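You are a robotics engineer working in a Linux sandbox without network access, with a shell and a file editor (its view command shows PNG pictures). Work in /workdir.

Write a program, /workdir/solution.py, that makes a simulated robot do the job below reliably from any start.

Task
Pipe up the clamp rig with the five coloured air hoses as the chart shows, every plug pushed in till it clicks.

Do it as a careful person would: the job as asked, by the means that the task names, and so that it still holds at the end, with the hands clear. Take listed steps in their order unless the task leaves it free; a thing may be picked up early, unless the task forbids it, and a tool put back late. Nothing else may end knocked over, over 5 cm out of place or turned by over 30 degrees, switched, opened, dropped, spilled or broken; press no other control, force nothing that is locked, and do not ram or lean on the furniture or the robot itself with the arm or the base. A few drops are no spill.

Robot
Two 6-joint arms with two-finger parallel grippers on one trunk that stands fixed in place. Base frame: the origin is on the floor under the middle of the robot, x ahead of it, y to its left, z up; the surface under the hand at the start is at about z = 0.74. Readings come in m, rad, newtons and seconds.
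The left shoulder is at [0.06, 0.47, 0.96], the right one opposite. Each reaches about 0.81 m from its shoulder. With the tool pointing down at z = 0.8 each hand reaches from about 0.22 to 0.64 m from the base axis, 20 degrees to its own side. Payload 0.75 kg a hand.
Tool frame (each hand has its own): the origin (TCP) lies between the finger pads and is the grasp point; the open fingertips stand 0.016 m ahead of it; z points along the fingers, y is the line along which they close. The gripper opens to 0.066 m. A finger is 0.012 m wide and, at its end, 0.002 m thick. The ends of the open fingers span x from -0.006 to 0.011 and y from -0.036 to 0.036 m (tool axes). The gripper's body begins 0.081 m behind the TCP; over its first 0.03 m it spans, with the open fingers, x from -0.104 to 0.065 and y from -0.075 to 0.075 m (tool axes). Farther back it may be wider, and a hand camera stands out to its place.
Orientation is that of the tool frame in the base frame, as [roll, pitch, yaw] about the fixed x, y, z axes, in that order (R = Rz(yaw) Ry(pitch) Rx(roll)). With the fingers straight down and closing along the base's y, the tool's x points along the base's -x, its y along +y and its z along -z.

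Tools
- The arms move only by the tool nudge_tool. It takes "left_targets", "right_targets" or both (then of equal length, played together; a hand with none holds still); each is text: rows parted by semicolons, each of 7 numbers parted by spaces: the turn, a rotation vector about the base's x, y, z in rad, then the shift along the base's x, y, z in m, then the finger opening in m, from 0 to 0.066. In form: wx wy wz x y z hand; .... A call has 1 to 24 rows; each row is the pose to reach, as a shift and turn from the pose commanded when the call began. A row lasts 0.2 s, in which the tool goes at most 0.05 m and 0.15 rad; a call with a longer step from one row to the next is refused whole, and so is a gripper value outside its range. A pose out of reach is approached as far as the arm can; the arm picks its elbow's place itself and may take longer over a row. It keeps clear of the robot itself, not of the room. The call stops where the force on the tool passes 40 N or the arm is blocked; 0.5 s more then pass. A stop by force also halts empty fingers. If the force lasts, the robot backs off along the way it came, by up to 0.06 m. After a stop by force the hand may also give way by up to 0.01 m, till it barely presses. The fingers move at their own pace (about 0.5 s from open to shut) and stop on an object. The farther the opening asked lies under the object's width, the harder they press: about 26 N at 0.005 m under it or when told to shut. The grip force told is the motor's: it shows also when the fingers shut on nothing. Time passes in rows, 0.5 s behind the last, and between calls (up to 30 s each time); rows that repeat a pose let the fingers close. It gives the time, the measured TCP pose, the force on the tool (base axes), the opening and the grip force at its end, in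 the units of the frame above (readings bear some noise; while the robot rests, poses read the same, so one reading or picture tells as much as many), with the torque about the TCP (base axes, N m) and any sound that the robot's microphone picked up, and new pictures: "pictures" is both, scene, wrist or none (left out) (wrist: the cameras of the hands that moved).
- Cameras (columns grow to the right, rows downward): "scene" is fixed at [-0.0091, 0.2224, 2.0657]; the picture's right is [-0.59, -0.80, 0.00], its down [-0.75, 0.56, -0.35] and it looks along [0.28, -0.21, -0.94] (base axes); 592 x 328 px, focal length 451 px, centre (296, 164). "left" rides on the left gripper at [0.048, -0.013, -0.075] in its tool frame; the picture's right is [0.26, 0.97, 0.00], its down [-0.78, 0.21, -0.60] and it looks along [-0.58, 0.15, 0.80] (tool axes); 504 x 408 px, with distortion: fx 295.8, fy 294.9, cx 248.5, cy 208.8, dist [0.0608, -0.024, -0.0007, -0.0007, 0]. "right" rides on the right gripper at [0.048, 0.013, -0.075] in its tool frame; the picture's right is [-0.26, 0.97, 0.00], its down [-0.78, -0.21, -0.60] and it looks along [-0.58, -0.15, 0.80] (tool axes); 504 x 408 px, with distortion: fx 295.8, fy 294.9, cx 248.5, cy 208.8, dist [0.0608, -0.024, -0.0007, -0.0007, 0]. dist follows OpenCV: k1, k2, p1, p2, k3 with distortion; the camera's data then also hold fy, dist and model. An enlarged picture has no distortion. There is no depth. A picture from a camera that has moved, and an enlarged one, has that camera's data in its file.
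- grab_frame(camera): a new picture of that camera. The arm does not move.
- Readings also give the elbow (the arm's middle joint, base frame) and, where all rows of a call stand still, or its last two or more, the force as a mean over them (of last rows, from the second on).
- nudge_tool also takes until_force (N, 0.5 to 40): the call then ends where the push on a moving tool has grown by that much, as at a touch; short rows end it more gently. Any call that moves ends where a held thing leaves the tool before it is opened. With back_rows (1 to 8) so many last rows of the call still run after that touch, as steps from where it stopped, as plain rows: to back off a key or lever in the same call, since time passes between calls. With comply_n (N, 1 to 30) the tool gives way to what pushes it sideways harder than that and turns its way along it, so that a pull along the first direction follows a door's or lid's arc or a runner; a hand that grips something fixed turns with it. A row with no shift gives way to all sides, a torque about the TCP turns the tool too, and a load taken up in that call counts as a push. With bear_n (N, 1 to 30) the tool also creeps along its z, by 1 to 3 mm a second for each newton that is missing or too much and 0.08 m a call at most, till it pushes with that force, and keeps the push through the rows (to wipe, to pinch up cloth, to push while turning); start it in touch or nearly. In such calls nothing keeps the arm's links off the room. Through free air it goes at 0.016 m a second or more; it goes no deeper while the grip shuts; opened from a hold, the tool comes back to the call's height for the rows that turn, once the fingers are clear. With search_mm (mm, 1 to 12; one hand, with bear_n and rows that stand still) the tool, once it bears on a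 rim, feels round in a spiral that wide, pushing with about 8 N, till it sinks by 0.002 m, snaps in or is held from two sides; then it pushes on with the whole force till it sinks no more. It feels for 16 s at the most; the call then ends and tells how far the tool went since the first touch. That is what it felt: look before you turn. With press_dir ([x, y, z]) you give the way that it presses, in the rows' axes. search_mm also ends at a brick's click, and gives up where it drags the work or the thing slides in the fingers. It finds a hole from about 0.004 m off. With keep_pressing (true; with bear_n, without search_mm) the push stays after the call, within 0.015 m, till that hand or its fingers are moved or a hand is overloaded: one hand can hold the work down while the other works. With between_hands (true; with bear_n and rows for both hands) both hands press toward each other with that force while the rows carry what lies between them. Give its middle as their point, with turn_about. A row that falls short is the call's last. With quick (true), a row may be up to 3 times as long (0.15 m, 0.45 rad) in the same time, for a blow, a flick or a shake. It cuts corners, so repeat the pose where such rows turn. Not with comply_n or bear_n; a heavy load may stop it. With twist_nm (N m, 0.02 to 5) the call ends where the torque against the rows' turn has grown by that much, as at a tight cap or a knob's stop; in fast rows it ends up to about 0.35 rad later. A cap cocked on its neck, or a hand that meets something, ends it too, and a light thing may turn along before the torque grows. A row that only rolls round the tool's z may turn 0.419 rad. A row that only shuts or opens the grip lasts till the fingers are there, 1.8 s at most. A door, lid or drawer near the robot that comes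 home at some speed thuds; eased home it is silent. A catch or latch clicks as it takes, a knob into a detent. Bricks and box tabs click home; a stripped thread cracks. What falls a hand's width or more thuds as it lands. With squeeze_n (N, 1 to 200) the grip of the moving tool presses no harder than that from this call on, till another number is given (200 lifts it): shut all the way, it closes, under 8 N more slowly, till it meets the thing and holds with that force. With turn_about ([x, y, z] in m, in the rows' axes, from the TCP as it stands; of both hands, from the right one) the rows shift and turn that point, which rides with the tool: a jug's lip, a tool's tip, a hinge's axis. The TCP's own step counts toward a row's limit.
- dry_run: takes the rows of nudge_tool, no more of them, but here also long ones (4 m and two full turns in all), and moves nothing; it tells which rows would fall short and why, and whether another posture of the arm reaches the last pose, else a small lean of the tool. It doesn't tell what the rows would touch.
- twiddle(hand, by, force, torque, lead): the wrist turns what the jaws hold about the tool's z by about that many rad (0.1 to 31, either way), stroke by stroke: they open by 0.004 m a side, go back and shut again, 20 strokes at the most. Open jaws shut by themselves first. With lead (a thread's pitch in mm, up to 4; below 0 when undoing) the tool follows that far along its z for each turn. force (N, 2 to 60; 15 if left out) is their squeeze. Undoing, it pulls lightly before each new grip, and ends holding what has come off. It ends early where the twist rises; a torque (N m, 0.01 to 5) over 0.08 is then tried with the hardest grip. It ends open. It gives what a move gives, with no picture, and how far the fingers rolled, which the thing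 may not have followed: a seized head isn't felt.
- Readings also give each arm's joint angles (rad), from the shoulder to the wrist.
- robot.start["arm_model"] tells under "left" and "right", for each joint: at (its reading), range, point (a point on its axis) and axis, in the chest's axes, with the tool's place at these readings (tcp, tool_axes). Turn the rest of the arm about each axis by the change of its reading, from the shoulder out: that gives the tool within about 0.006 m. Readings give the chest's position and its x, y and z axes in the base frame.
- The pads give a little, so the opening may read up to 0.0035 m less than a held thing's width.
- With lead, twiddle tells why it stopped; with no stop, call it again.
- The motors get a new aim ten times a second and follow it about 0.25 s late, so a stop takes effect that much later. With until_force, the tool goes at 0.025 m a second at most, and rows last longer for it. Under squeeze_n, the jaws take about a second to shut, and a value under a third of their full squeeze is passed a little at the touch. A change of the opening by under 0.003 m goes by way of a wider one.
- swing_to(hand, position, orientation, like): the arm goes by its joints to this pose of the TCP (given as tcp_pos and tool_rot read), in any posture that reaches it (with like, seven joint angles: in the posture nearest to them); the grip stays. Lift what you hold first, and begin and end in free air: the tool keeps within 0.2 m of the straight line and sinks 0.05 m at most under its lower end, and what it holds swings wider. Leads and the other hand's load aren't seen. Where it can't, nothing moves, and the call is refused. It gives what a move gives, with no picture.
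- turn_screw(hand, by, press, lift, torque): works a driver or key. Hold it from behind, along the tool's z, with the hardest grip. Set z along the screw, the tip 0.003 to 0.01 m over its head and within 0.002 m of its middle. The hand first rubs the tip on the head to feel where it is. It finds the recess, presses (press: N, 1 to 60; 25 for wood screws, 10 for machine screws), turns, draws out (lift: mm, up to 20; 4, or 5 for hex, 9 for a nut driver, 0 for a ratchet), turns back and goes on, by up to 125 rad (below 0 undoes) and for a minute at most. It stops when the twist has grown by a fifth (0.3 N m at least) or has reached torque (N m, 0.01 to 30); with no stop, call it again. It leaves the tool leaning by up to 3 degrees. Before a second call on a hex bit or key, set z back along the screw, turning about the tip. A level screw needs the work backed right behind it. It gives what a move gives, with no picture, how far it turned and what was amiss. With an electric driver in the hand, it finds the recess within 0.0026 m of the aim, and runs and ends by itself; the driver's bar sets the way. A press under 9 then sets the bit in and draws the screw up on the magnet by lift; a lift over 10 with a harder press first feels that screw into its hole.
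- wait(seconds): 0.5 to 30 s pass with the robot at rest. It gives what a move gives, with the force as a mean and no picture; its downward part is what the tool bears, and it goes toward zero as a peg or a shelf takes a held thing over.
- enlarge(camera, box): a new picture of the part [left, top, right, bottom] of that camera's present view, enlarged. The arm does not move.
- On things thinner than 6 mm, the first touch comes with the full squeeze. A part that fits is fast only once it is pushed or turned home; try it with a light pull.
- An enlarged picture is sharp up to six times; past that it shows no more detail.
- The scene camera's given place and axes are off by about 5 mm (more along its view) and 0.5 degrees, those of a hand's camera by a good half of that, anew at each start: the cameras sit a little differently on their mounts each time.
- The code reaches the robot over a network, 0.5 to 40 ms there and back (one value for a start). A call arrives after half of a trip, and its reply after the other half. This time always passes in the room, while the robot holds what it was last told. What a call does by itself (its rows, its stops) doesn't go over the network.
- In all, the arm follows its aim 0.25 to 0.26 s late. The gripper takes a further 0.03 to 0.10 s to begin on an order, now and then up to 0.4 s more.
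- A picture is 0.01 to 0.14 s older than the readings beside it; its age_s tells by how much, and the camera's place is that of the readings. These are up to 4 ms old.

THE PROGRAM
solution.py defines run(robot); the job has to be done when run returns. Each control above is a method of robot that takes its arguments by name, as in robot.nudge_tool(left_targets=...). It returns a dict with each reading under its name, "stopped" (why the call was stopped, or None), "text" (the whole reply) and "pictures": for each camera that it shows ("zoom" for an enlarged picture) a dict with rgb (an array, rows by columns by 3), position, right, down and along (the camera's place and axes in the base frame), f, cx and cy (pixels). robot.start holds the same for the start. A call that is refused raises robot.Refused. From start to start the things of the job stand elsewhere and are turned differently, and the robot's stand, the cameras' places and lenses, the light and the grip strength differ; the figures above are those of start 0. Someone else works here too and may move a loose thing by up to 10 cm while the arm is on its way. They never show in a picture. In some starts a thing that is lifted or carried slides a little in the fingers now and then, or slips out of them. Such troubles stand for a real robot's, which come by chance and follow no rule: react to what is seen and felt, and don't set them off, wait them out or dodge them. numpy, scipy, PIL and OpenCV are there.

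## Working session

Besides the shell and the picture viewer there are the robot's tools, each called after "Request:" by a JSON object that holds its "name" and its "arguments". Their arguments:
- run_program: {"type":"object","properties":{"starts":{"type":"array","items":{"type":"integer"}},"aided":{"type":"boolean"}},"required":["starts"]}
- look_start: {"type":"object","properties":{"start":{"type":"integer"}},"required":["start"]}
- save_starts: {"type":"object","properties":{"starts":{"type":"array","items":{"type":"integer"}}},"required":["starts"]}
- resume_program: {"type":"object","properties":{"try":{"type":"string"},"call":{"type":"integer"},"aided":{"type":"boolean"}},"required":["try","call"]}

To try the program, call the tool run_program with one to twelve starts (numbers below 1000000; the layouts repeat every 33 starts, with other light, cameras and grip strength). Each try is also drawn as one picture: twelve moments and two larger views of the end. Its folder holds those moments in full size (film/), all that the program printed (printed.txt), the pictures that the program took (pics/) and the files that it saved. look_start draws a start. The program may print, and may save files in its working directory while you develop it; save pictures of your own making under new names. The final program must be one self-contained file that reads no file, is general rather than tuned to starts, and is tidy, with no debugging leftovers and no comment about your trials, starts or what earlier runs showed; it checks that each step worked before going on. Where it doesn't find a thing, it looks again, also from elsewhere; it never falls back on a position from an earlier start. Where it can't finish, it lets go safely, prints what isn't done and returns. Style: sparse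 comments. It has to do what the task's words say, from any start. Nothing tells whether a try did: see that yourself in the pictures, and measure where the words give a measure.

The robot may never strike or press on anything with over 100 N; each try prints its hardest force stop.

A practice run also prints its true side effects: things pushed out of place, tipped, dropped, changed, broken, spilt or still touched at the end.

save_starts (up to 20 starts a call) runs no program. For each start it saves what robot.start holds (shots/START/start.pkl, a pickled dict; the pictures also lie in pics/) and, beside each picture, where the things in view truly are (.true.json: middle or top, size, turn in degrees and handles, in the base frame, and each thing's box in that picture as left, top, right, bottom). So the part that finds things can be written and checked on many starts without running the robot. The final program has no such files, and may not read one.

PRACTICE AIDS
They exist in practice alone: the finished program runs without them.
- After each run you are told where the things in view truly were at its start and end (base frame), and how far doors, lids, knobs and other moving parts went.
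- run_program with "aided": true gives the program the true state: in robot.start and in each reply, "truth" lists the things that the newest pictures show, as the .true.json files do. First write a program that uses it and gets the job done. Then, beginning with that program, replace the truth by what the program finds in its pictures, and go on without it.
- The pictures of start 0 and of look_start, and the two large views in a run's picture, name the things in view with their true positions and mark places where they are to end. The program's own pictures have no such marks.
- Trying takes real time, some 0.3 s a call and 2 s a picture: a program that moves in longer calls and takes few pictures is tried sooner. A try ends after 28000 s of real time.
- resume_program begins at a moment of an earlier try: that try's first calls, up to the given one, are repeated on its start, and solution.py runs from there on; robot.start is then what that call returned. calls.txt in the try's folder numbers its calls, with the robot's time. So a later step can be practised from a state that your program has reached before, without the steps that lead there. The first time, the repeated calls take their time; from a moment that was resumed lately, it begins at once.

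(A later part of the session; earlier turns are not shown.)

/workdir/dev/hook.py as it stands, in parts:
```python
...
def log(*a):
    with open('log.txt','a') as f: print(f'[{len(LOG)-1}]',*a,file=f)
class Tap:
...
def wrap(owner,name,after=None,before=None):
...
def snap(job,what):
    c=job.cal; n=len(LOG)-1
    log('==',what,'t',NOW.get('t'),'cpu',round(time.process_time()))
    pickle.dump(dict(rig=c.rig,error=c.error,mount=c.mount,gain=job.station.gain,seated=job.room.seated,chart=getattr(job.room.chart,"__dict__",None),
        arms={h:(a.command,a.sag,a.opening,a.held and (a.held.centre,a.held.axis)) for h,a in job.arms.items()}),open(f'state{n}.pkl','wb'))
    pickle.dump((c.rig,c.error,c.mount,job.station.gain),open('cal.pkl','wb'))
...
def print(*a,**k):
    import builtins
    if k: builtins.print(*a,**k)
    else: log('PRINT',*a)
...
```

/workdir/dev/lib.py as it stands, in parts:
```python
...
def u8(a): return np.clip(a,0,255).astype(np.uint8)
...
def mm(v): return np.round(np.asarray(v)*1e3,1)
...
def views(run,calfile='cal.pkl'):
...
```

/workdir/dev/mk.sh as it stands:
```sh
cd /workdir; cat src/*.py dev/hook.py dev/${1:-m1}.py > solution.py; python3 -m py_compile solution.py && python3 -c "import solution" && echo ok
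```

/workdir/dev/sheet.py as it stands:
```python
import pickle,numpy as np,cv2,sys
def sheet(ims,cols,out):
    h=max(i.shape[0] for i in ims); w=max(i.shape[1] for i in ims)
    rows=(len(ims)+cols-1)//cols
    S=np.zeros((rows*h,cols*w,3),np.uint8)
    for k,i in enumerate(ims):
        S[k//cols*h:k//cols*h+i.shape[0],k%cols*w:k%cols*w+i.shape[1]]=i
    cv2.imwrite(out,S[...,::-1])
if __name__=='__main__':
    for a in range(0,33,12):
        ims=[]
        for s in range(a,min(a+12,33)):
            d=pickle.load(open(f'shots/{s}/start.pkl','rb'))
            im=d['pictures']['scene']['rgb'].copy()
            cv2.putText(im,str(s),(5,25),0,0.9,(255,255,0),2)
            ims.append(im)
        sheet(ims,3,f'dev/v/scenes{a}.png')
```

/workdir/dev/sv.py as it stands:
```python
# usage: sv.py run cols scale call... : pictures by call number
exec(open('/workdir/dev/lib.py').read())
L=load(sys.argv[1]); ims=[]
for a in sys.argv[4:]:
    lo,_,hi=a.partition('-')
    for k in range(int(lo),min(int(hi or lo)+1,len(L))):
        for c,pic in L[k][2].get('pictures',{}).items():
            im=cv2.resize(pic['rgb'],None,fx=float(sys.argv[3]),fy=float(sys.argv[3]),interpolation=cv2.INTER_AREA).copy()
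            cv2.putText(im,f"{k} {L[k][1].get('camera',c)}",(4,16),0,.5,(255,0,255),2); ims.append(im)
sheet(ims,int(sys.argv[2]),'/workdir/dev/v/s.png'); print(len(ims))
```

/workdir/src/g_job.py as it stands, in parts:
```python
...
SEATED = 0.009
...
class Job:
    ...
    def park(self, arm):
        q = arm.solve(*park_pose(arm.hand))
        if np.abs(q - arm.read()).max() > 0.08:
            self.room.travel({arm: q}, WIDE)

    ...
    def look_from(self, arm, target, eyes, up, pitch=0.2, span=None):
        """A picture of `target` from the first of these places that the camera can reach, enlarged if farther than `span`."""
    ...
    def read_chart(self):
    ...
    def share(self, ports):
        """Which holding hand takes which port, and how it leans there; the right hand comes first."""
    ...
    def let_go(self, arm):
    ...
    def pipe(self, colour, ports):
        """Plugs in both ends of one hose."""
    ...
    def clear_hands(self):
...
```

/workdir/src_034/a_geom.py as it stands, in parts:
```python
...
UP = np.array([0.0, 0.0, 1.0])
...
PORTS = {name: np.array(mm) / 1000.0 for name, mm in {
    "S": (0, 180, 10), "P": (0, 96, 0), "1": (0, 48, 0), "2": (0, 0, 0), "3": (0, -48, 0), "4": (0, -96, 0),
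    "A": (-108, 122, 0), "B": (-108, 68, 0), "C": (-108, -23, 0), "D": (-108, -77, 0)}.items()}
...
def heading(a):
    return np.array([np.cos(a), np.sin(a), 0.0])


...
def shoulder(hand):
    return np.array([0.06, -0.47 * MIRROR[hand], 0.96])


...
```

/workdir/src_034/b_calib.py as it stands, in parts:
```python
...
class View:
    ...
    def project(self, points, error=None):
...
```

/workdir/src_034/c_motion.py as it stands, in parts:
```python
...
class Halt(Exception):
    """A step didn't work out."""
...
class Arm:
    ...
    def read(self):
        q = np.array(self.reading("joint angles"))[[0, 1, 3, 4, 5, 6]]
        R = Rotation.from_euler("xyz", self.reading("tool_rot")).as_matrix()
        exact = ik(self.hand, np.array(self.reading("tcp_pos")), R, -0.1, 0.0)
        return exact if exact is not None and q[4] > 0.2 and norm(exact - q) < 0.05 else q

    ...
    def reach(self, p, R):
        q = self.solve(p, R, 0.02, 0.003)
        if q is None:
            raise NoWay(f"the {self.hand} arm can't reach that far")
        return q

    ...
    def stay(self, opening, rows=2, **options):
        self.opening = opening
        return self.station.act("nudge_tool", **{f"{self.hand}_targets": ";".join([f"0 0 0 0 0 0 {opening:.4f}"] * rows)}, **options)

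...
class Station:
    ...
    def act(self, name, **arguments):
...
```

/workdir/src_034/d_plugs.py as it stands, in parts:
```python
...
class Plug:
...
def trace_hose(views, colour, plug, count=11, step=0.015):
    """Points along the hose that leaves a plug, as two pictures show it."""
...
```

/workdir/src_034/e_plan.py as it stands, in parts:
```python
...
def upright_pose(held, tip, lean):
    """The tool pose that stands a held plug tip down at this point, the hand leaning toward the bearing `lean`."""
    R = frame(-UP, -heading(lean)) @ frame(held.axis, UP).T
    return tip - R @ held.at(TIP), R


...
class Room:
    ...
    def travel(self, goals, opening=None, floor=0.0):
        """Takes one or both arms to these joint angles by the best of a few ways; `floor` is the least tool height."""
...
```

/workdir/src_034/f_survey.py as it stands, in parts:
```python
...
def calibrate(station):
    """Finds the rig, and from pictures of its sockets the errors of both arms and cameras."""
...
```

```bash
cd /workdir; cat dev/lib.py; cat src/f_survey.py | sed -n 1,130p; sed -n 1,110p src/b_calib.py
```

```text
import pickle,glob,sys,time,os
for f in sorted(glob.glob('/workdir/src/*.py')): exec(compile(open(f).read(),f,'exec'))
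exec(open('/workdir/dev/sheet.py').read().split("if __name__")[0])
np.set_printoptions(precision=4,suppress=True,linewidth=200)
def u8(a): return np.clip(a,0,255).astype(np.uint8)
def jq(r,h): return np.array(r[h+'_joint angles'])[[0,1,3,4,5,6]]
def load(run):
    f=open(sorted(glob.glob(f'/workdir/runs/{run}*/log.pkl'))[-1],'rb'); L=[]
    while True:
        try: L.append(pickle.load(f))
        except EOFError: return L
def mm(v): return np.round(np.asarray(v)*1e3,1)
def dg(v): return np.round(np.degrees(v),1)
def views(run,calfile='cal.pkl'):
    L=load(run); d=sorted(glob.glob(f'/workdir/runs/{run}*'))[-1]
    cal=Calibration(); cal.rig,cal.error,cal.mount,gain=pickle.load(open(calfile if '/' in calfile else d+'/'+calfile,'rb'))[:4]
    V={}; st=None
    for i,(n,k,r) in enumerate(L):
        if 'left_tcp_pos' in r: st=r
        for c,pic in r.get('pictures',{}).items():
            h=k.get('camera') if c=='zoom' else c
            if h in HANDS: V[i]=View(cal,h,pic,jq(st,h),st[h+'_width'],gain[h]); V[i].truth=r.get('truth')
    return L,cal,V
def draw(v,plugs,size=None,scale=1):
    im=u8(v.rgb).copy()
    im=cv2.resize(im,None,fx=scale,fy=scale,interpolation=cv2.INTER_CUBIC)
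    for p in plugs:
        P=v.project(edge_points(v,p.centre[None],p.axis[None])[0][0])
        for s in P: cv2.polylines(im,[np.round(((s+.5)*scale-.5)*16).astype(np.int32)],False,(255,0,255),1,cv2.LINE_AA,4)
    if size:
        c=(v.project(plugs[0].at(-.005))*scale).astype(int); im=np.pad(im,((size,size),(size,size),(0,0)))
        c=np.clip(c,0,v.size*scale).astype(int); im=im[c[1]+size//2:c[1]+size//2+size,c[0]+size//2:c[0]+size//2+size].copy()
    return im
class Fake:
    class Refused(Exception): pass
    def __init__(s,st): s.start=st
def offline(run,n):
    L=load(run); d=sorted(glob.glob(f'/workdir/runs/{run}*'))[-1]
    st=dict([r for _,_,r in L[:n+1] if 'left_tcp_pos' in r][-1]); st['pictures']=L[0][2]['pictures']
    job=Job(Fake(st)); S=pickle.load(open(f'{d}/state{n}.pkl','rb')); c=job.cal
    c.rig,c.error,c.mount,job.station.gain,job.room.seated=S['rig'],S['error'],S['mount'],S['gain'],S['seated']
    if S.get('chart') and 'pose' in S['chart']: job.room.chart=Chart.__new__(Chart); job.room.chart.__dict__=S['chart']
    for h,a in job.arms.items():
        a.command,a.sag,a.opening,held=S['arms'][h]; a.held=held and Plug(*held); a.lens.mount=c.mount[h]
    return job

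# ---------------------------------------------------------------- first look round

def white_balance(views):
    pixels = np.concatenate([v.rgb[::6, ::6].reshape(-1, 3) for v in views])
    level = pixels.mean(1)
    plain = pixels[(level > np.percentile(level, 45)) & (np.ptp(pixels, axis=1) < 0.35 * level)]
    return (150 / np.median(plain, axis=0)).astype(np.float32)


def calibrate(station):
    """Finds the rig, and from pictures of its sockets the errors of both arms and cameras."""
    cal = station.cal
    for arm in station.arms.values():
        arm.move(arm.pose()[0] * [1, 1, 0] + [0, 0, 1.06], opening=WIDE, step=0.04)
        arm.follow(joint_line(arm.read(), arm.solve(*park_pose(arm.hand))))
        arm.rebase()
    for hand, arm in station.arms.items():
        side, views = -MIRROR[hand], []
        for guess in ([cal.to_world([-0.05, 0.03, 0])] if cal.rig is not None else []) + [
                np.array([x, y, PORT_Z]) for x in (0.46, 0.38, 0.54) for y in (-0.03, 0.08, -0.14)]:
            q = arm.solve(*arm.aimed(guess + [-0.14, 0.06 * side, 0.30], guess, -UP, 0.42))
            if q is None:
                continue
            arm.follow(joint_line(arm.read(), q))
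            views.append(arm.look())
            station.gain[hand] = station.gain[hand] * white_balance(views[-1:])
            views[-1].rgb *= white_balance(views[-1:])
            match = match_rig(views[-1])
            if match:
                break
        else:
            raise Halt("the rig wasn't found")
        if cal.rig is None:
            cal.rig = match[0]
        cal.marks.append((views[-1], SOCKETS[match[1]], match[2], 1.0, False))
        cal.fit()
        middle = cal.to_world([-0.05, 0.03, 0])
        for bearing, height, away, roll in ((190, 0.20, 0.13, -1.0), (150, 0.17, 0.19, -0.5), (100, 0.17, 0.19, 0.0),
                                            (120, 0.20, 0.13, 0.9), (170, 0.20, 0.15, 1.1)):
            eye = middle + away * heading(np.radians(bearing) * side) + height * UP
            q = arm.solve(*arm.aimed(eye, middle, turn(unit(middle - eye) * roll * side) @ -UP, 0.3), 0.1)
            if q is not None and q[4] > 0.2:
                arm.follow(joint_line(arm.read(), q))
                views.append(arm.look())
                match = match_rig(views[-1])
                if match:
                    cal.marks.append((views[-1], SOCKETS[match[1]], match[2], 1.0, False))
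                else:
                    note_sockets(views[-1], 0.012)
                cal.fit()
        cal.marks = [m for m in cal.marks if m[0].hand != hand]
        for view in views:
            note_sockets(view)
        note_fingertips(views)
        cal.fit()
        arm.follow(joint_line(arm.read(), arm.solve(*park_pose(hand))))


class Chart:
    """The chart on its easel. Places on it are given in m from its top left corner, rightward and downward."""

    SIZE, LEAN, FOOT = np.array([0.42, 0.297]), np.radians(28.3), TABLE + 0.004
    PANELS = [((16, 56, 296, 276), 0.0), ((25, 85, 62, 142), 0.7), ((90, 85, 275, 142), 0.7),
              ((69, 202, 147, 249), 0.7), ((182, 202, 260, 249), 0.7)]
    CIRCLES = [0.182, 0.105] - SOCKETS[:, [1, 0]] * [0.77, 1.05]

    def __init__(self, pose):
        self.pose = pose

    @classmethod
    def spots(cls, poses, places):
        up = cls.SIZE[1] - places[:, 1]
        flat = up * np.sin(cls.LEAN) + 1j * (cls.SIZE[0] / 2 - places[:, 0])
        flat = (poses[:, 0] + 1j * poses[:, 1])[:, None] + np.exp(1j * poses[:, 2:]) * flat
        return np.stack([flat.real, flat.imag, 0 * flat.real + cls.FOOT + up * np.cos(cls.LEAN)], -1)

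    @classmethod
    def likeness(cls, view, poses, step):
        """How well the picture's light and shade fit the chart at each of these poses."""
        places = np.array(list(itertools.product(np.arange(6, 340, step), np.arange(44, 290, step))), float)
        shade = np.ones(len(places))
        for (u0, v0, u1, v1), level in cls.PANELS:
            shade[np.all((places > (u0, v0)) & (places < (u1, v1)), axis=1)] = level
        keep = (places[:, 0] < 304) | (places[:, 1] > 262)
        places, shade = places[keep] / 1000, shade[keep]
        grey = cv2.medianBlur(np.clip(view.rgb.max(2), 0, 255).astype(np.uint8), 3).astype(np.float32)
        scores = []
        for part in np.array_split(poses, len(poses) // 2000 + 1):
            pixels = view.project(cls.spots(part, places))
            seen = sample(grey, pixels)
            w = view.inside(pixels) & (seen > 70)
            count = w.sum(1, keepdims=True) + 1e-6
            a, b = (w * (x - (w * x).sum(1, keepdims=True) / count) for x in (seen, shade))
            scores.append((unit(a) * unit(b)).sum(1) * np.minimum(w.mean(1) / 0.7, 1))
        return np.concatenate(scores)

    @classmethod
    def find(cls, view, rig):
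        poses = rig + np.mgrid[0:0.3:0.012, -0.25:0.3:0.012, -0.48:0.5:0.12].reshape(3, -1).T
        rng, spread = np.random.default_rng(0), np.array([0.008, 0.008, 0.06])
        for k in range(6):
            scores = cls.likeness(view, poses, 7 if k else 19)
            best = poses[np.argsort(-scores)[:12]]
            poses = np.vstack([best, np.repeat(best, 15, axis=0) + rng.normal(size=(180, 3)) * spread * 0.65 ** k])
        return cls(best[0]) if scores.max() > 0.6 else None

    def at(self, places):
        return self.spots(self.pose[None], np.reshape(places, (-1, 2)))[0]

    def gap(self, points):
        local = (points - [*self.pose[:2], self.FOOT]) @ rot_z(self.pose[2]) @ rot_y(self.LEAN)
        return box_gap(local, np.array([[(-0.012, -self.SIZE[0] / 2, -0.05), (0.2, self.SIZE[0] / 2, self.SIZE[1])]]))

    def read(self, view):
        """The two ports that each colour's line joins; None if the picture leaves any doubt."""
        ring = np.array([r * heading(a)[:2] for a in np.linspace(0, 2 * np.pi, 60) for r in (0.0155, 0.018)])
        pixels = view.project(self.at(self.CIRCLES[:, None] + ring)).reshape(10, -1, 2, 2)
        rgb = sample(view.rgb, pixels)
        paper = np.median(rgb, axis=(1, 2))
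        if not view.inside(pixels).all() or np.any(np.percentile(rgb.max(-1), 10, axis=(1, 2)) < 0.4 * paper.max()):
            return None
        tones = tone(rgb * 215 / np.median(paper, axis=0))
        colours = [colour for colour in PAINT if colour != "white"]
        met = np.array([paint(tones, colour).min(2).max(1) for colour in colours])
        names = np.where(met.max(0) > 0.4, np.array(colours)[met.argmax(0)], "white")
        pairs = {colour: [port for port, name in zip(PORTS, names) if name == colour] for colour in PAINT}
        return pairs if all(len(ports) == 2 for ports in pairs.values()) else None

# ---------------------------------------------------------------- pictures and calibration

class Calibration:
    """The rig's place, and for each arm: joint offsets, camera shift and turn, fingertip shift."""

    SPREAD = np.r_[np.radians([1.0, 1.0, 1.0, 3.0, 2.0, 1.5]), [0.004] * 3, [0.005] * 3, [0.0007] * 3]

    def __init__(self):
        self.rig = None
        self.error = {hand: np.zeros(15) for hand in HANDS}
        self.mount = {}
        self.marks = []

    def to_world(self, points, rig=None):
        x, y, yaw = self.rig if rig is None else rig
        return np.asarray(points) @ rot_z(yaw).T + [x, y, PORT_Z]

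    def port(self, name):
        return self.to_world(PORTS[name])

    def fit(self):
        def residuals(x):
            errors = dict(zip(HANDS, x[3:].reshape(2, 15)))
            out = [errors[hand] / self.SPREAD for hand in HANDS]
            for view, points, pixels, sigma, on_hand in self.marks:
                e = errors[view.hand]
                if on_hand:
                    seen = view.project(view.tool_to_world(points, e), e)
                else:
                    seen = view.project(self.to_world(points, x[:3]), e)
                out.append((seen - pixels).ravel() / sigma)
            return np.concatenate(out)

        x = np.r_[self.rig, self.error["left"], self.error["right"]]
        x = least_squares(residuals, x, loss="soft_l1", f_scale=2.0, x_scale=0.01, max_nfev=12).x
        self.rig = x[:3]
        self.error = dict(zip(HANDS, x[3:].reshape(2, 15)))


class View:
    """One picture of a hand camera, with the means to go between it and the room."""

    def __init__(self, cal, hand, pic, q, opening, gain=1.0):
        self.cal, self.hand, self.q, self.opening = cal, hand, q, opening
        self.rgb = pic["rgb"].astype(np.float32) * gain
        self.size = np.array(self.rgb.shape[1::-1])
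        self.f = np.array([pic["f"], pic.get("fy", pic["f"])])
        self.centre = np.array([pic["cx"], pic["cy"]])
        self.dist = np.array(pic.get("dist", np.zeros(5)), float)
        u, _, vt = np.linalg.svd(np.column_stack([pic["right"], pic["down"], pic["along"]]))
        p, R = fk(hand, q)
        self.mount = cal.mount.setdefault(hand, (R.T @ (pic["position"] - p), R.T @ u @ vt))
        R = u @ vt @ self.mount[1].T
        exact = ik(hand, pic["position"] - R @ self.mount[0], R, -0.1, 0.0)
        if exact is not None and abs(q[4]) > 0.05 and norm(exact - q) < 0.1:
            self.q = exact
        self.key = self.tones = None

    def pose(self, error=None):
        """Camera place and axes, then tool place and axes, as they truly are."""
        e = self.cal.error[self.hand] if error is None else error
        if e.tobytes() != self.key:
            p, R = fk(self.hand, self.q + e[:6])
            self.key = e.tobytes()
            self._pose = p + R @ (self.mount[0] + e[6:9]), R @ turn(e[9:12]) @ self.mount[1], p + R @ e[12:], R
        return self._pose

    @property
    def eye(self):
        return self.pose()[0]

    def tool_to_world(self, points, error=None):
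        _, _, p, R = self.pose(error)
        return np.asarray(points) @ R.T + p

    def depth(self, points):
        eye, C = self.pose()[:2]
        return (points - eye) @ C[:, 2]

    def project(self, points, error=None):
        eye, C = self.pose(error)[:2]
        X = (points - eye) @ C
        xy = np.clip(X[..., :2] / np.maximum(X[..., 2:], 1e-4), -1.5, 1.5)
        k1, k2, p1, p2, k3 = self.dist
        x, y = xy[..., 0], xy[..., 1]
        r2 = x * x + y * y
        g = 1 + r2 * (k1 + r2 * (k2 + r2 * k3))
        xy = np.stack([x * g + 2 * p1 * x * y + p2 * (r2 + 2 * x * x), y * g + p1 * (r2 + 2 * y * y) + 2 * p2 * x * y], -1)
        return np.where(X[..., 2:] > 1e-3, xy * self.f + self.centre - PIXEL_SHIFT, -1e4)

    def rays(self, pixels):
        K = np.array([[self.f[0], 0, self.centre[0]], [0, self.f[1], self.centre[1]], [0, 0, 1]])
        xy = cv2.undistortPoints(np.asarray(pixels, float).reshape(-1, 1, 2) + PIXEL_SHIFT, K, self.dist)[:, 0]
        return unit(np.c_[xy, np.ones(len(xy))] @ self.pose()[1].T)

    def on_level(self, pixels, z):
        d = self.rays(pixels)
        return self.eye + d * ((z - self.eye[2]) / np.minimum(d[:, 2], -1e-3))[:, None]

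    def inside(self, pixels, border=2):
        return np.all((pixels >= border) & (pixels <= self.size - 1 - border), axis=-1)

    def sample(self, points, image=None):
        return sample(self.rgb if image is None else image, self.project(points))


PIXEL_SHIFT = 0.5
RING, RING_HEIGHT = (0.0062, 0.009), 0.0002
```

```bash
cd /workdir; cat > dev/t90.py <<'EOF'
exec(open('/workdir/dev/lib.py').read())
L,cal,V=views('034_start37','state495.pkl') if 0 else views('034_start37')
ks=[int(a) for a in sys.argv[1:]]
vs=[V[k] for k in ks]
ims=[u8(v.rgb).copy() for v in vs]
for col,port in (('white','4'),('green','3'),('yellow','2'),('blue','1')):
    t=time.time()
    path=trace_hose(vs,col,Plug(cal.port(port)+SEATED*UP,-UP),22)
    print(col,round(time.time()-t,2)); print(mm(path[::2]).round().astype(int).tolist())
    for v,im in zip(vs,ims):
        for p in v.project(path): cv2.circle(im,tuple(np.round(p).astype(int).tolist()),2,(255,0,255) if col=='white' else (0,255,255),-1)
sheet(ims,3,'/workdir/dev/v/s.png')
EOF
python3 dev/t90.py 501 512 517 519 514 503
```

```text
white 1.51
[[512, -187, 829], [501, -198, 854], [489, -206, 880], [474, -219, 902], [467, -234, 926], [456, -251, 949], [442, -257, 974], [425, -256, 998], [413, -272, 1020], [422, -296, 1035], [443, -315, 1042], [462, -338, 1041]]
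green 1.13
[[512, -139, 829], [511, -130, 857], [504, -126, 886], [502, -122, 916], [504, -120, 946], [507, -122, 975], [511, -124, 1005], [513, -124, 1035], [515, -125, 1065], [518, -125, 1094], [520, -126, 1124], [519, -122, 1154]]
yellow 1.08
[[512, -91, 829], [513, -83, 858], [506, -77, 886], [500, -69, 914], [491, -54, 939], [483, -45, 966], [478, -43, 995], [476, -42, 1025], [474, -40, 1055], [471, -39, 1085], [469, -38, 1114], [466, -37, 1144]]
blue 1.05
[[512, -43, 829], [508, -35, 857], [500, -29, 885], [492, -24, 914], [488, -13, 941], [497, 8, 959], [516, 27, 973], [537, 46, 979], [556, 70, 980], [577, 90, 988], [596, 111, 998], [616, 131, 1008]]
```

View /workdir/dev/v/s.png

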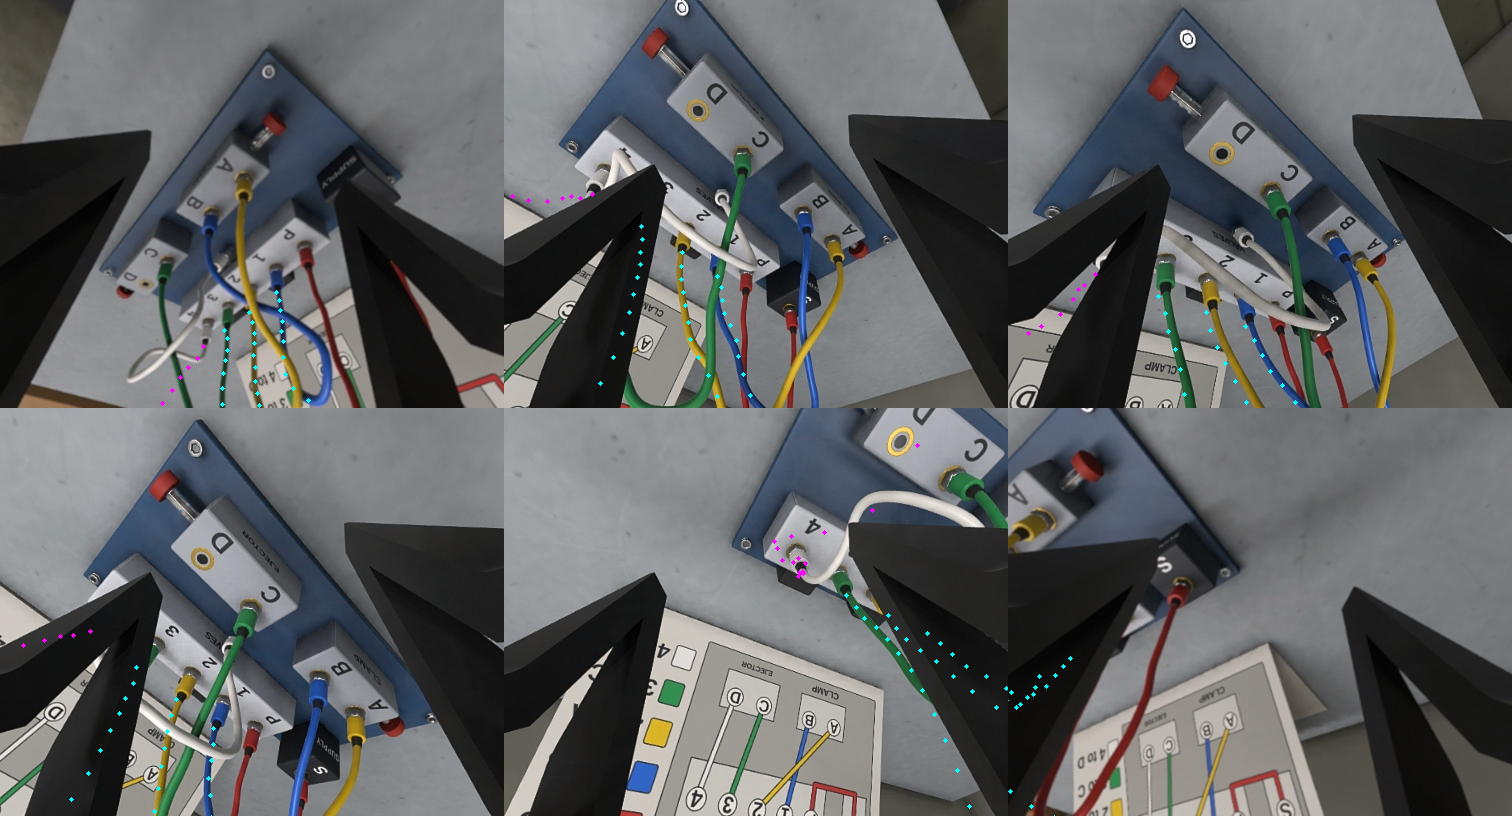

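```bash
cd /workdir; cat > dev/m2.py <<'EOF'
run0=run
import random
RNG=random.Random()
DROPPED=set()
def arch_views(j):
    target=j.room.anchor+0.04*UP; out=[]
    for arm in j.arms.values():
        home=np.arctan2(*(shoulder(arm.hand)-target)[1::-1])
        for turn_,el in ((-60,45),(-30,20),(0,65),(30,20),(60,45)):
            eyes=[target+d*(np.cos(np.radians(el+e))*heading(home+np.radians(turn_*k))+np.sin(np.radians(el+e))*UP) for k in (1,0.7) for e in (0,12) for d in (0.33,0.29)]
            v=j.look_from(arm,target,eyes,-UP,0.2)
            log('  archview',arm.hand,turn_,el,v is not None)
        j.park(arm)
def drop(j,colour,arm):
    DROPPED.add(colour)
    log('DROP',colour,arm.hand,mm(arm.tip),'anchor',mm(j.room.anchor))
    arm.stay(0.022,4); arm.held=None; j.station.act('wait',seconds=2); j.let_go(arm); j.park(arm)
    snap(j,('dropped',colour))
    arch_views(j)
    log('LANDED',colour,[(t['centre'],t['tilt']) for t in NOW['truth'] if t['name']==colour+' hose plug'])
    raise Halt('dropped on purpose')
ins0=Job.insert
def insert(j,colour,ports):
    if len(ports)==1 and colour not in DROPPED:
        arm,port,lean=j.share(ports)[0]
        if RNG.random()<0.5: j.room.travel({arm:arm.reach(*upright_pose(arm.held,j.cal.port(port)+0.05*UP,lean))})
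        drop(j,colour,arm)
    return ins0(j,colour,ports)
Job.insert=insert
pass0=Job.pass_on
def pass_on(j,arm,colour):
    if colour not in DROPPED and RNG.random()<0.4: drop(j,colour,arm)
    return pass0(j,arm,colour)
Job.pass_on=pass_on
class Enough(Exception): pass
def count(j,t):
    if j.room.hose in DROPPED and 'no loose' in str(t): raise Enough()
wrap(Job,'recover',before=count)
def run(robot):
    tap=Tap(robot); job=Job(tap)
    try:
        calibrate(job.station); chart=job.read_chart()
        for colour in sorted(chart, key=lambda colour: -min(PORTS[port][1] for port in chart[colour])):
            try: job.pipe(colour,chart[colour])
            except Enough: job.clear_hands()
            log('DONE' if all(p in job.room.seated for p in chart[colour]) else 'FAILED',colour,NOW['t'],[t['centre'] for t in NOW['truth'] if t['name']==colour+' hose plug'])
    except Exception: log(traceback.format_exc())
    tap.grab_frame(camera='scene'); log('END',NOW['t'])
EOF
sh dev/mk.sh m2
```

```text
ok
```

Request:
{"name": "run_program", "arguments": {"starts": [1,4,11,16], "aided": true}}

```text
start 1: the program ran to its end; ended at 1440 s after 703 calls; force stops 0; side effects: none; picture: runs/035_start1/film.png
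truly, at the start (base frame, m): red air hose middle [0.467, -0.302, 0.744]; red hose plug middle [0.36, -0.271, 0.747], turned 153.0 degrees; red hose plug middle [0.379, -0.234, 0.747], turned 154.0 degrees; blue air hose middle [0.442, 0.375, 0.744]; blue hose plug middle [0.339, 0.33, 0.747], turned -168.0 degrees; blue hose plug middle [0.33, 0.371, 0.747], turned -167.0 degrees; yellow air hose middle [0.431, -0.372, 0.744]; yellow hose plug middle [0.321, -0.39, 0.747], turned 178.0 degrees; yellow hose plug middle [0.322, -0.348, 0.747], turned 179.0 degrees; green air hose middle [0.39, 0.275, 0.744]; white air hose middle [0.261, -0.09, 0.744]; white hose plug middle [0.26, 0.022, 0.747], turned 79.0 degrees; white hose plug middle [0.301, 0.015, 0.747], turned 80.0 degrees
truly, at the end (base frame, m): red air hose middle [0.522, 0.12, 0.873]; red hose plug middle [0.518, 0.061, 0.8], turned 19.0 degrees; red hose plug middle [0.566, 0.099, 0.758], turned 25.0 degrees; blue air hose middle [0.474, 0.017, 0.893]; blue hose plug middle [0.518, 0.013, 0.8], turned 92.0 degrees; blue hose plug middle [0.47, 0.019, 0.772], turned 89.0 degrees; yellow air hose middle [0.472, 0.032, 0.903]; yellow hose plug middle [0.518, -0.035, 0.8], turned 17.0 degrees; yellow hose plug middle [0.41, 0.087, 0.8], turned 22.0 degrees; green air hose middle [0.472, -0.077, 0.893]; green hose plug middle [0.518, -0.083, 0.8], turned 89.0 degrees; green hose plug middle [0.472, -0.081, 0.772], turned 89.0 degrees; white air hose middle [0.53, -0.086, 0.896]; white hose plug middle [0.487, -0.064, 0.804], turned 37.0 degrees; white hose plug middle [0.517, -0.131, 0.8], turned 23.0 degrees

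start 4: the program ran to its end; ended at 1756 s after 848 calls; force stops 0; side effects: none; picture: runs/035_start4/film.png
truly, at the start (base frame, m): red air hose middle [0.374, -0.295, 0.744]; red hose plug middle [0.268, -0.258, 0.747], turned 150.0 degrees; red hose plug middle [0.288, -0.224, 0.748], turned 91.0 degrees; blue air hose middle [0.381, 0.27, 0.744]; blue hose plug middle [0.27, 0.295, 0.747], turned 150.0 degrees; blue hose plug middle [0.291, 0.332, 0.747], turned 149.0 degrees; yellow air hose middle [0.444, -0.44, 0.744]; yellow hose plug middle [0.332, -0.428, 0.747], turned 163.0 degrees; yellow hose plug middle [0.344, -0.388, 0.747], turned 164.0 degrees; green air hose middle [0.557, 0.206, 0.744]; green hose plug middle [0.447, 0.184, 0.747], turned -180.0 degrees; green hose plug middle [0.447, 0.226, 0.747], turned 170.0 degrees; white air hose middle [0.287, -0.173, 0.744]; white hose plug middle [0.281, -0.078, 0.747], turned 73.0 degrees; white hose plug middle [0.321, -0.09, 0.747], turned 68.0 degrees
truly, at the end (base frame, m): red air hose middle [0.522, 0.05, 0.914]; red hose plug middle [0.518, 0.011, 0.8], turned 21.0 degrees; red hose plug middle [0.518, 0.095, 0.81], turned 53.0 degrees; blue air hose middle [0.461, -0.011, 0.906]; blue hose plug middle [0.517, -0.037, 0.801], turned 82.0 degrees; blue hose plug middle [0.41, -0.017, 0.8], turned 84.0 degrees; yellow air hose middle [0.488, -0.032, 0.889]; yellow hose plug middle [0.472, -0.02, 0.777], turned 92.0 degrees; yellow hose plug middle [0.518, -0.085, 0.8], turned 69.0 degrees; green air hose middle [0.426, -0.172, 0.836]; green hose plug middle [0.517, -0.133, 0.801], turned 102.0 degrees; green hose plug middle [0.403, -0.304, 0.75], turned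 86.0 degrees; white air hose middle [0.438, -0.207, 0.828]; white hose plug middle [0.41, -0.236, 0.76], turned 146.0 degrees; white hose plug middle [0.517, -0.181, 0.8], turned 16.0 degrees

start 11: the program ran to its end; ended at 1600 s after 830 calls; force stops 8, the hardest at 40 N; side effects: none; picture: runs/035_start11/film.png
truly, at the start (base frame, m): red air hose middle [0.419, -0.26, 0.744]; red hose plug middle [0.308, -0.271, 0.747], turned 175.0 degrees; red hose plug middle [0.312, -0.229, 0.747], turned 175.0 degrees; blue air hose middle [0.591, 0.259, 0.744]; blue hose plug middle [0.48, 0.245, 0.747], turned 175.0 degrees; blue hose plug middle [0.483, 0.287, 0.747], turned 177.0 degrees; yellow air hose middle [0.526, -0.389, 0.744]; yellow hose plug middle [0.417, -0.417, 0.747], turned -177.0 degrees; yellow hose plug middle [0.415, -0.375, 0.747], turned -176.0 degrees; green air hose middle [0.425, 0.141, 0.744]; green hose plug middle [0.316, 0.114, 0.748], turned 161.0 degrees; green hose plug middle [0.333, 0.152, 0.747], turned 154.0 degrees; white air hose middle [0.296, -0.103, 0.744]; white hose plug middle [0.32, 0.006, 0.747], turned 65.0 degrees; white hose plug middle [0.358, -0.01, 0.747], turned 67.0 degrees
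truly, at the end (base frame, m): red air hose middle [0.581, 0.052, 0.913]; red hose plug middle [0.568, 0.011, 0.8], turned 24.0 degrees; red hose plug middle [0.568, 0.095, 0.81], turned 65.0 degrees; blue air hose middle [0.499, -0.284, 0.745]; blue hose plug middle [0.39, -0.234, 0.748], turned -2.0 degrees; blue hose plug middle [0.396, -0.33, 0.751], turned -29.0 degrees; yellow air hose middle [0.512, -0.024, 0.89]; yellow hose plug middle [0.461, 0.037, 0.8], turned 47.0 degrees; yellow hose plug middle [0.567, -0.085, 0.8], turned 20.0 degrees; green air hose middle [0.498, -0.093, 0.896]; green hose plug middle [0.568, -0.133, 0.8], turned 67.0 degrees; green hose plug middle [0.46, -0.108, 0.8], turned 63.0 degrees; white air hose middle [0.547, -0.131, 0.887]; white hose plug middle [0.522, -0.143, 0.773], turned 92.0 degrees; white hose plug middle [0.568, -0.18, 0.8], turned 82.0 degrees

start 16: the program ran to its end; ended at 1447 s after 739 calls; force stops 0; side effects: none; picture: runs/035_start16/film.png
truly, at the start (base frame, m): red air hose middle [0.437, -0.32, 0.744]; red hose plug middle [0.327, -0.295, 0.747], turned 158.0 degrees; red hose plug middle [0.345, -0.258, 0.747], turned 157.0 degrees; blue air hose middle [0.509, 0.322, 0.744]; blue hose plug middle [0.401, 0.306, 0.747], turned 177.0 degrees; blue hose plug middle [0.399, 0.327, 0.747], turned -173.0 degrees; yellow air hose middle [0.479, -0.361, 0.75]; yellow hose plug middle [0.426, -0.453, 0.749], turned 76.0 degrees; yellow hose plug middle [0.404, -0.441, 0.748], turned -139.0 degrees; green air hose middle [0.426, 0.242, 0.744]; green hose plug middle [0.323, 0.192, 0.747], turned -164.0 degrees; green hose plug middle [0.316, 0.233, 0.747], turned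 -161.0 degrees; white air hose middle [0.342, -0.094, 0.744]; white hose plug middle [0.334, 0.018, 0.747], turned 82.0 degrees; white hose plug middle [0.375, 0.013, 0.747], turned 84.0 degrees
truly, at the end (base frame, m): red air hose middle [0.573, 0.05, 0.914]; red hose plug middle [0.568, 0.011, 0.8], turned 26.0 degrees; red hose plug middle [0.568, 0.096, 0.81], turned -37.0 degrees; blue air hose middle [0.515, -0.022, 0.908]; blue hose plug middle [0.568, -0.037, 0.8], turned 76.0 degrees; blue hose plug middle [0.46, -0.017, 0.8], turned 49.0 degrees; yellow air hose middle [0.54, -0.046, 0.89]; yellow hose plug middle [0.523, -0.068, 0.772], turned -147.0 degrees; yellow hose plug middle [0.568, -0.085, 0.8], turned -134.0 degrees; green air hose middle [0.515, -0.118, 0.908]; green hose plug middle [0.568, -0.133, 0.8], turned 81.0 degrees; green hose plug middle [0.46, -0.108, 0.8], turned 95.0 degrees; white air hose middle [0.493, -0.153, 0.881]; white hose plug middle [0.567, -0.181, 0.8], turned 50.0 degrees; white hose plug middle [0.411, -0.162, 0.763], turned 57.0 degrees
```

```bash
cd /workdir; for d in runs/035_*; do echo "## $d"; grep -h "DROP\|LANDED\|DONE\|FAILED\|PRINT\|Traceback" $d/log.txt | grep -v "dropped on purpose" | cut -c1-170; done; grep -h archview runs/035_*/log.txt | awk '{print $3,$4,$5,$6}' | sort | uniq -c
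```

```text
## runs/035_start1
[104] DROP red left [519.3 152.9 852. ] anchor [517.8  66.6 832. ]
[124] LANDED red [([0.518, 0.061, 0.8], 1), ([0.522, 0.182, 0.762], 16)]
[169] PRINT red hose: no loose red plug was found that can be gripped
[169] FAILED red 345.6 [[0.518, 0.061, 0.8], [0.567, 0.091, 0.758]]
[242] DROP blue left [416.5  72.2 844.8] anchor [517.4  18.6 832. ]
[266] LANDED blue [([0.518, 0.013, 0.8], 2), ([0.47, 0.003, 0.772], 10)]
[306] PRINT blue hose: no loose blue plug was found that can be gripped
[306] FAILED blue 626.4 [[0.518, 0.013, 0.8], [0.47, 0.039, 0.772]]
[376] DROP yellow left [410.1  92.  843. ] anchor [517.1 -29.4 832. ]
[396] LANDED yellow [([0.518, -0.035, 0.8], 1), ([0.46, 0.04, 0.772], 16)]
[455] DONE yellow 893.1 [[0.518, -0.035, 0.8], [0.409, 0.089, 0.822]]
[513] DROP green left [394.7 -21.1 845.9] anchor [516.8 -77.4 832. ]
[533] LANDED green [([0.518, -0.083, 0.8], 1), ([0.471, -0.077, 0.772], 11)]
[568] PRINT green hose: no loose green plug was found that can be gripped
[568] FAILED green 1127.4 [[0.518, -0.083, 0.8], [0.471, -0.076, 0.772]]
[640] DROP white left [ 409.3 -104.6  842.7] anchor [ 516.5 -125.4  832. ]
[662] LANDED white [([0.487, -0.064, 0.804], 43), ([0.517, -0.131, 0.8], 2)]
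[702] PRINT white hose: no loose white plug was found that can be gripped
[702] FAILED white 1440.5 [[0.487, -0.064, 0.804], [0.517, -0.131, 0.8]]
## runs/035_start11
[102] DROP red left [566.3  94.6 849.4] anchor [567.2   8.9 832. ]
[118] LANDED red [([0.568, 0.011, 0.8], 1), ([0.572, 0.1, 0.818], 46)]
[181] PRINT red hose: the plug in the left hand didn't click into port S
[198] DONE red 342.2 [[0.568, 0.011, 0.8], [0.568, 0.095, 0.811]]
[265] DROP blue left [459.5 -18.6 841.8] anchor [567.2 -39.1 832. ]
[285] LANDED blue [([0.568, -0.037, 0.8], 0), ([0.519, -0.06, 0.77], 32)]
[321] PRINT blue hose: something is in the way to the blue plug
[327] PRINT blue hose: a move was stopped: stopped in row 6 (right hand): the arm was blocked; the commanded pose is now the measured one
[331] PRINT blue hose: a move was stopped: stopped in row 12 (right hand): the force on the tool passed its limit at 40 N (the readings are from after the stop); the comm
[334] PRINT blue hose: a move was stopped: stopped in row 8 (right hand): the force on the tool passed its limit at 40 N (the readings are from after the stop); the comma
[337] PRINT blue hose: a move was stopped: stopped in row 8 (right hand): the force on the tool passed its limit at 40 N (the readings are from after the stop); the comma
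[340] PRINT blue hose: a move was stopped: stopped in row 8 (right hand): the force on the tool passed its limit at 40 N (the readings are from after the stop); the comma
[343] PRINT blue hose: a move was stopped: stopped in row 7 (right hand): the force on the tool passed its limit at 40 N (the readings are from after the stop); the comma
[346] PRINT blue hose: a move was stopped: stopped in row 6 (right hand): the force on the tool passed its limit at 40 N (the readings are from after the stop); the comma
[349] PRINT blue hose: a move was stopped: stopped in row 7 (right hand): the force on the tool passed its limit at 40 N (the readings are from after the stop); the comma
[352] FAILED blue 637.3 [[0.568, -0.037, 0.8], [0.517, -0.053, 0.769]]
[425] DROP yellow left [459.   34.4 841.1] anchor [567.3 -87.1 832. ]
[445] LANDED yellow [([0.513, -0.036, 0.77], 38), ([0.567, -0.085, 0.8], 3)]
[452] PRINT blue hose: it has come out of port 1
[517] DONE yellow 929.1 [[0.451, 0.043, 0.823], [0.567, -0.085, 0.8]]
[575] DROP green left [ 457.3 -111.4  840. ] anchor [ 567.4 -135.1  832. ]
[595] LANDED green [([0.568, -0.133, 0.8], 0), ([0.476, -0.095, 0.809], 41)]
[654] DONE green 1172.7 [[0.462, -0.106, 0.822]]
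[740] DROP white right [ 458.  -167.4  840.6] anchor [ 567.5 -183.1  832. ]
[762] LANDED white [([0.522, -0.143, 0.772], 15), ([0.568, -0.181, 0.8], 2)]
[789] PRINT white hose: the white plug is no longer where it was
[829] PRINT white hose: no loose white plug was found that can be gripped
[829] FAILED white 1600.1 [[0.522, -0.143, 0.773], [0.568, -0.18, 0.8]]
## runs/035_start16
[106] DROP red left [422.6 128.3 858.3] anchor [570.6  13.5 832. ]
[122] LANDED red [([0.568, 0.011, 0.8], 1), ([0.522, 0.097, 0.772], 9)]
[182] DONE red 328.5 [[0.568, 0.011, 0.8], [0.569, 0.098, 0.828]]
[239] DROP blue left [464.  -14.2 840.1] anchor [571.  -34.5 832. ]
[259] LANDED blue [([0.568, -0.037, 0.8], 1), ([0.468, -0.018, 0.809], 23)]
[318] DONE blue 580.4 [[0.568, -0.037, 0.8], [0.461, -0.015, 0.823]]
[379] DROP yellow left [458.1  40.6 850.2] anchor [571.3 -82.5 832. ]
[399] LANDED yellow [([0.523, -0.068, 0.772], 19), ([0.568, -0.085, 0.8], 1)]
[439] PRINT yellow hose: no loose yellow plug was found that can be gripped
[439] FAILED yellow 838.7 [[0.523, -0.068, 0.772], [0.568, -0.085, 0.8]]
[509] DROP green left [ 463.6 -105.3  839.7] anchor [ 571.7 -130.5  832. ]
[529] LANDED green [([0.568, -0.133, 0.8], 1), ([0.46, -0.108, 0.811], 28)]
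[588] DONE green 1095.4 [[0.568, -0.133, 0.8], [0.463, -0.108, 0.822]]
[672] DROP white right [ 402.4 -147.5  822.4] anchor [ 572.  -178.5  832. ]
[693] LANDED white [([0.567, -0.181, 0.8], 2), ([0.411, -0.162, 0.763], 27)]
[738] PRINT white hose: no loose white plug was found that can be gripped
[738] FAILED white 1446.8 [[0.567, -0.181, 0.8], [0.411, -0.162, 0.763]]
## runs/035_start4
[101] DROP red left [497.  117.9 858.5] anchor [514.6   6.8 832. ]
[125] LANDED red [([0.518, 0.011, 0.8], 1), ([0.497, 0.132, 0.762], 13)]
[184] DONE red 331.7 [[0.518, 0.011, 0.8], [0.519, 0.093, 0.832]]
[242] DROP blue left [406.6 -18.6 840.4] anchor [514.2 -41.2 832. ]
[262] LANDED blue [([0.518, -0.037, 0.8], 1), ([0.408, -0.038, 0.81], 32)]
[319] DONE blue 577.0 [[0.518, -0.037, 0.8], [0.412, -0.018, 0.82]]
[374] DROP yellow left [407.2  33.  852.1] anchor [513.8 -89.2 832. ]
[395] LANDED yellow [([0.467, -0.044, 0.784], 37), ([0.518, -0.085, 0.8], 1)]
[428] PRINT yellow hose: the plug in the right hand is not held
[479] PRINT yellow hose: no loose yellow plug was found that can be gripped
[479] FAILED yellow 934.8 [[0.471, -0.022, 0.782], [0.518, -0.085, 0.8]]
[547] DROP green left [390.2 -86.1 845.5] anchor [ 513.4 -137.2  832. ]
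[567] LANDED green [([0.518, -0.133, 0.8], 1), ([0.427, -0.104, 0.811], 30)]
[612] PRINT green hose: no loose green plug was found that can be gripped
[612] FAILED green 1209.0 [[0.518, -0.133, 0.8], [0.472, -0.129, 0.772]]
[688] DROP white left [ 406.5 -165.4  835.5] anchor [ 513.  -185.2  832. ]
[710] LANDED white [([0.457, -0.152, 0.772], 47), ([0.518, -0.181, 0.8], 2)]
[748] PRINT white hose: the plug in the right hand is not held
[796] PRINT white hose: the right arm can't reach that far
[847] PRINT white hose: no loose white plug was found that can be gripped
[847] FAILED white 1755.9 [[0.41, -0.236, 0.76], [0.517, -0.181, 0.8]]
      1 left -30 20 False
     19 left -30 20 True
     17 left -60 45 False
      3 left -60 45 True
     20 left 0 65 False
     20 left 30 20 True
     17 left 60 45 False
      3 left 60 45 True
     20 right -30 20 True
      3 right -60 45 False
     17 right -60 45 True
     16 right 0 65 False
      4 right 0 65 True
     20 right 30 20 True
      3 right 60 45 False
     17 right 60 45 True
```

```bash
cd /workdir; python3 dev/sv.py 035_start11 3 1.0 744-762; cp dev/v/s.png dev/v/s1.png; python3 dev/sv.py 035_start16 3 1.0 383-399
```

```text
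7
6
```

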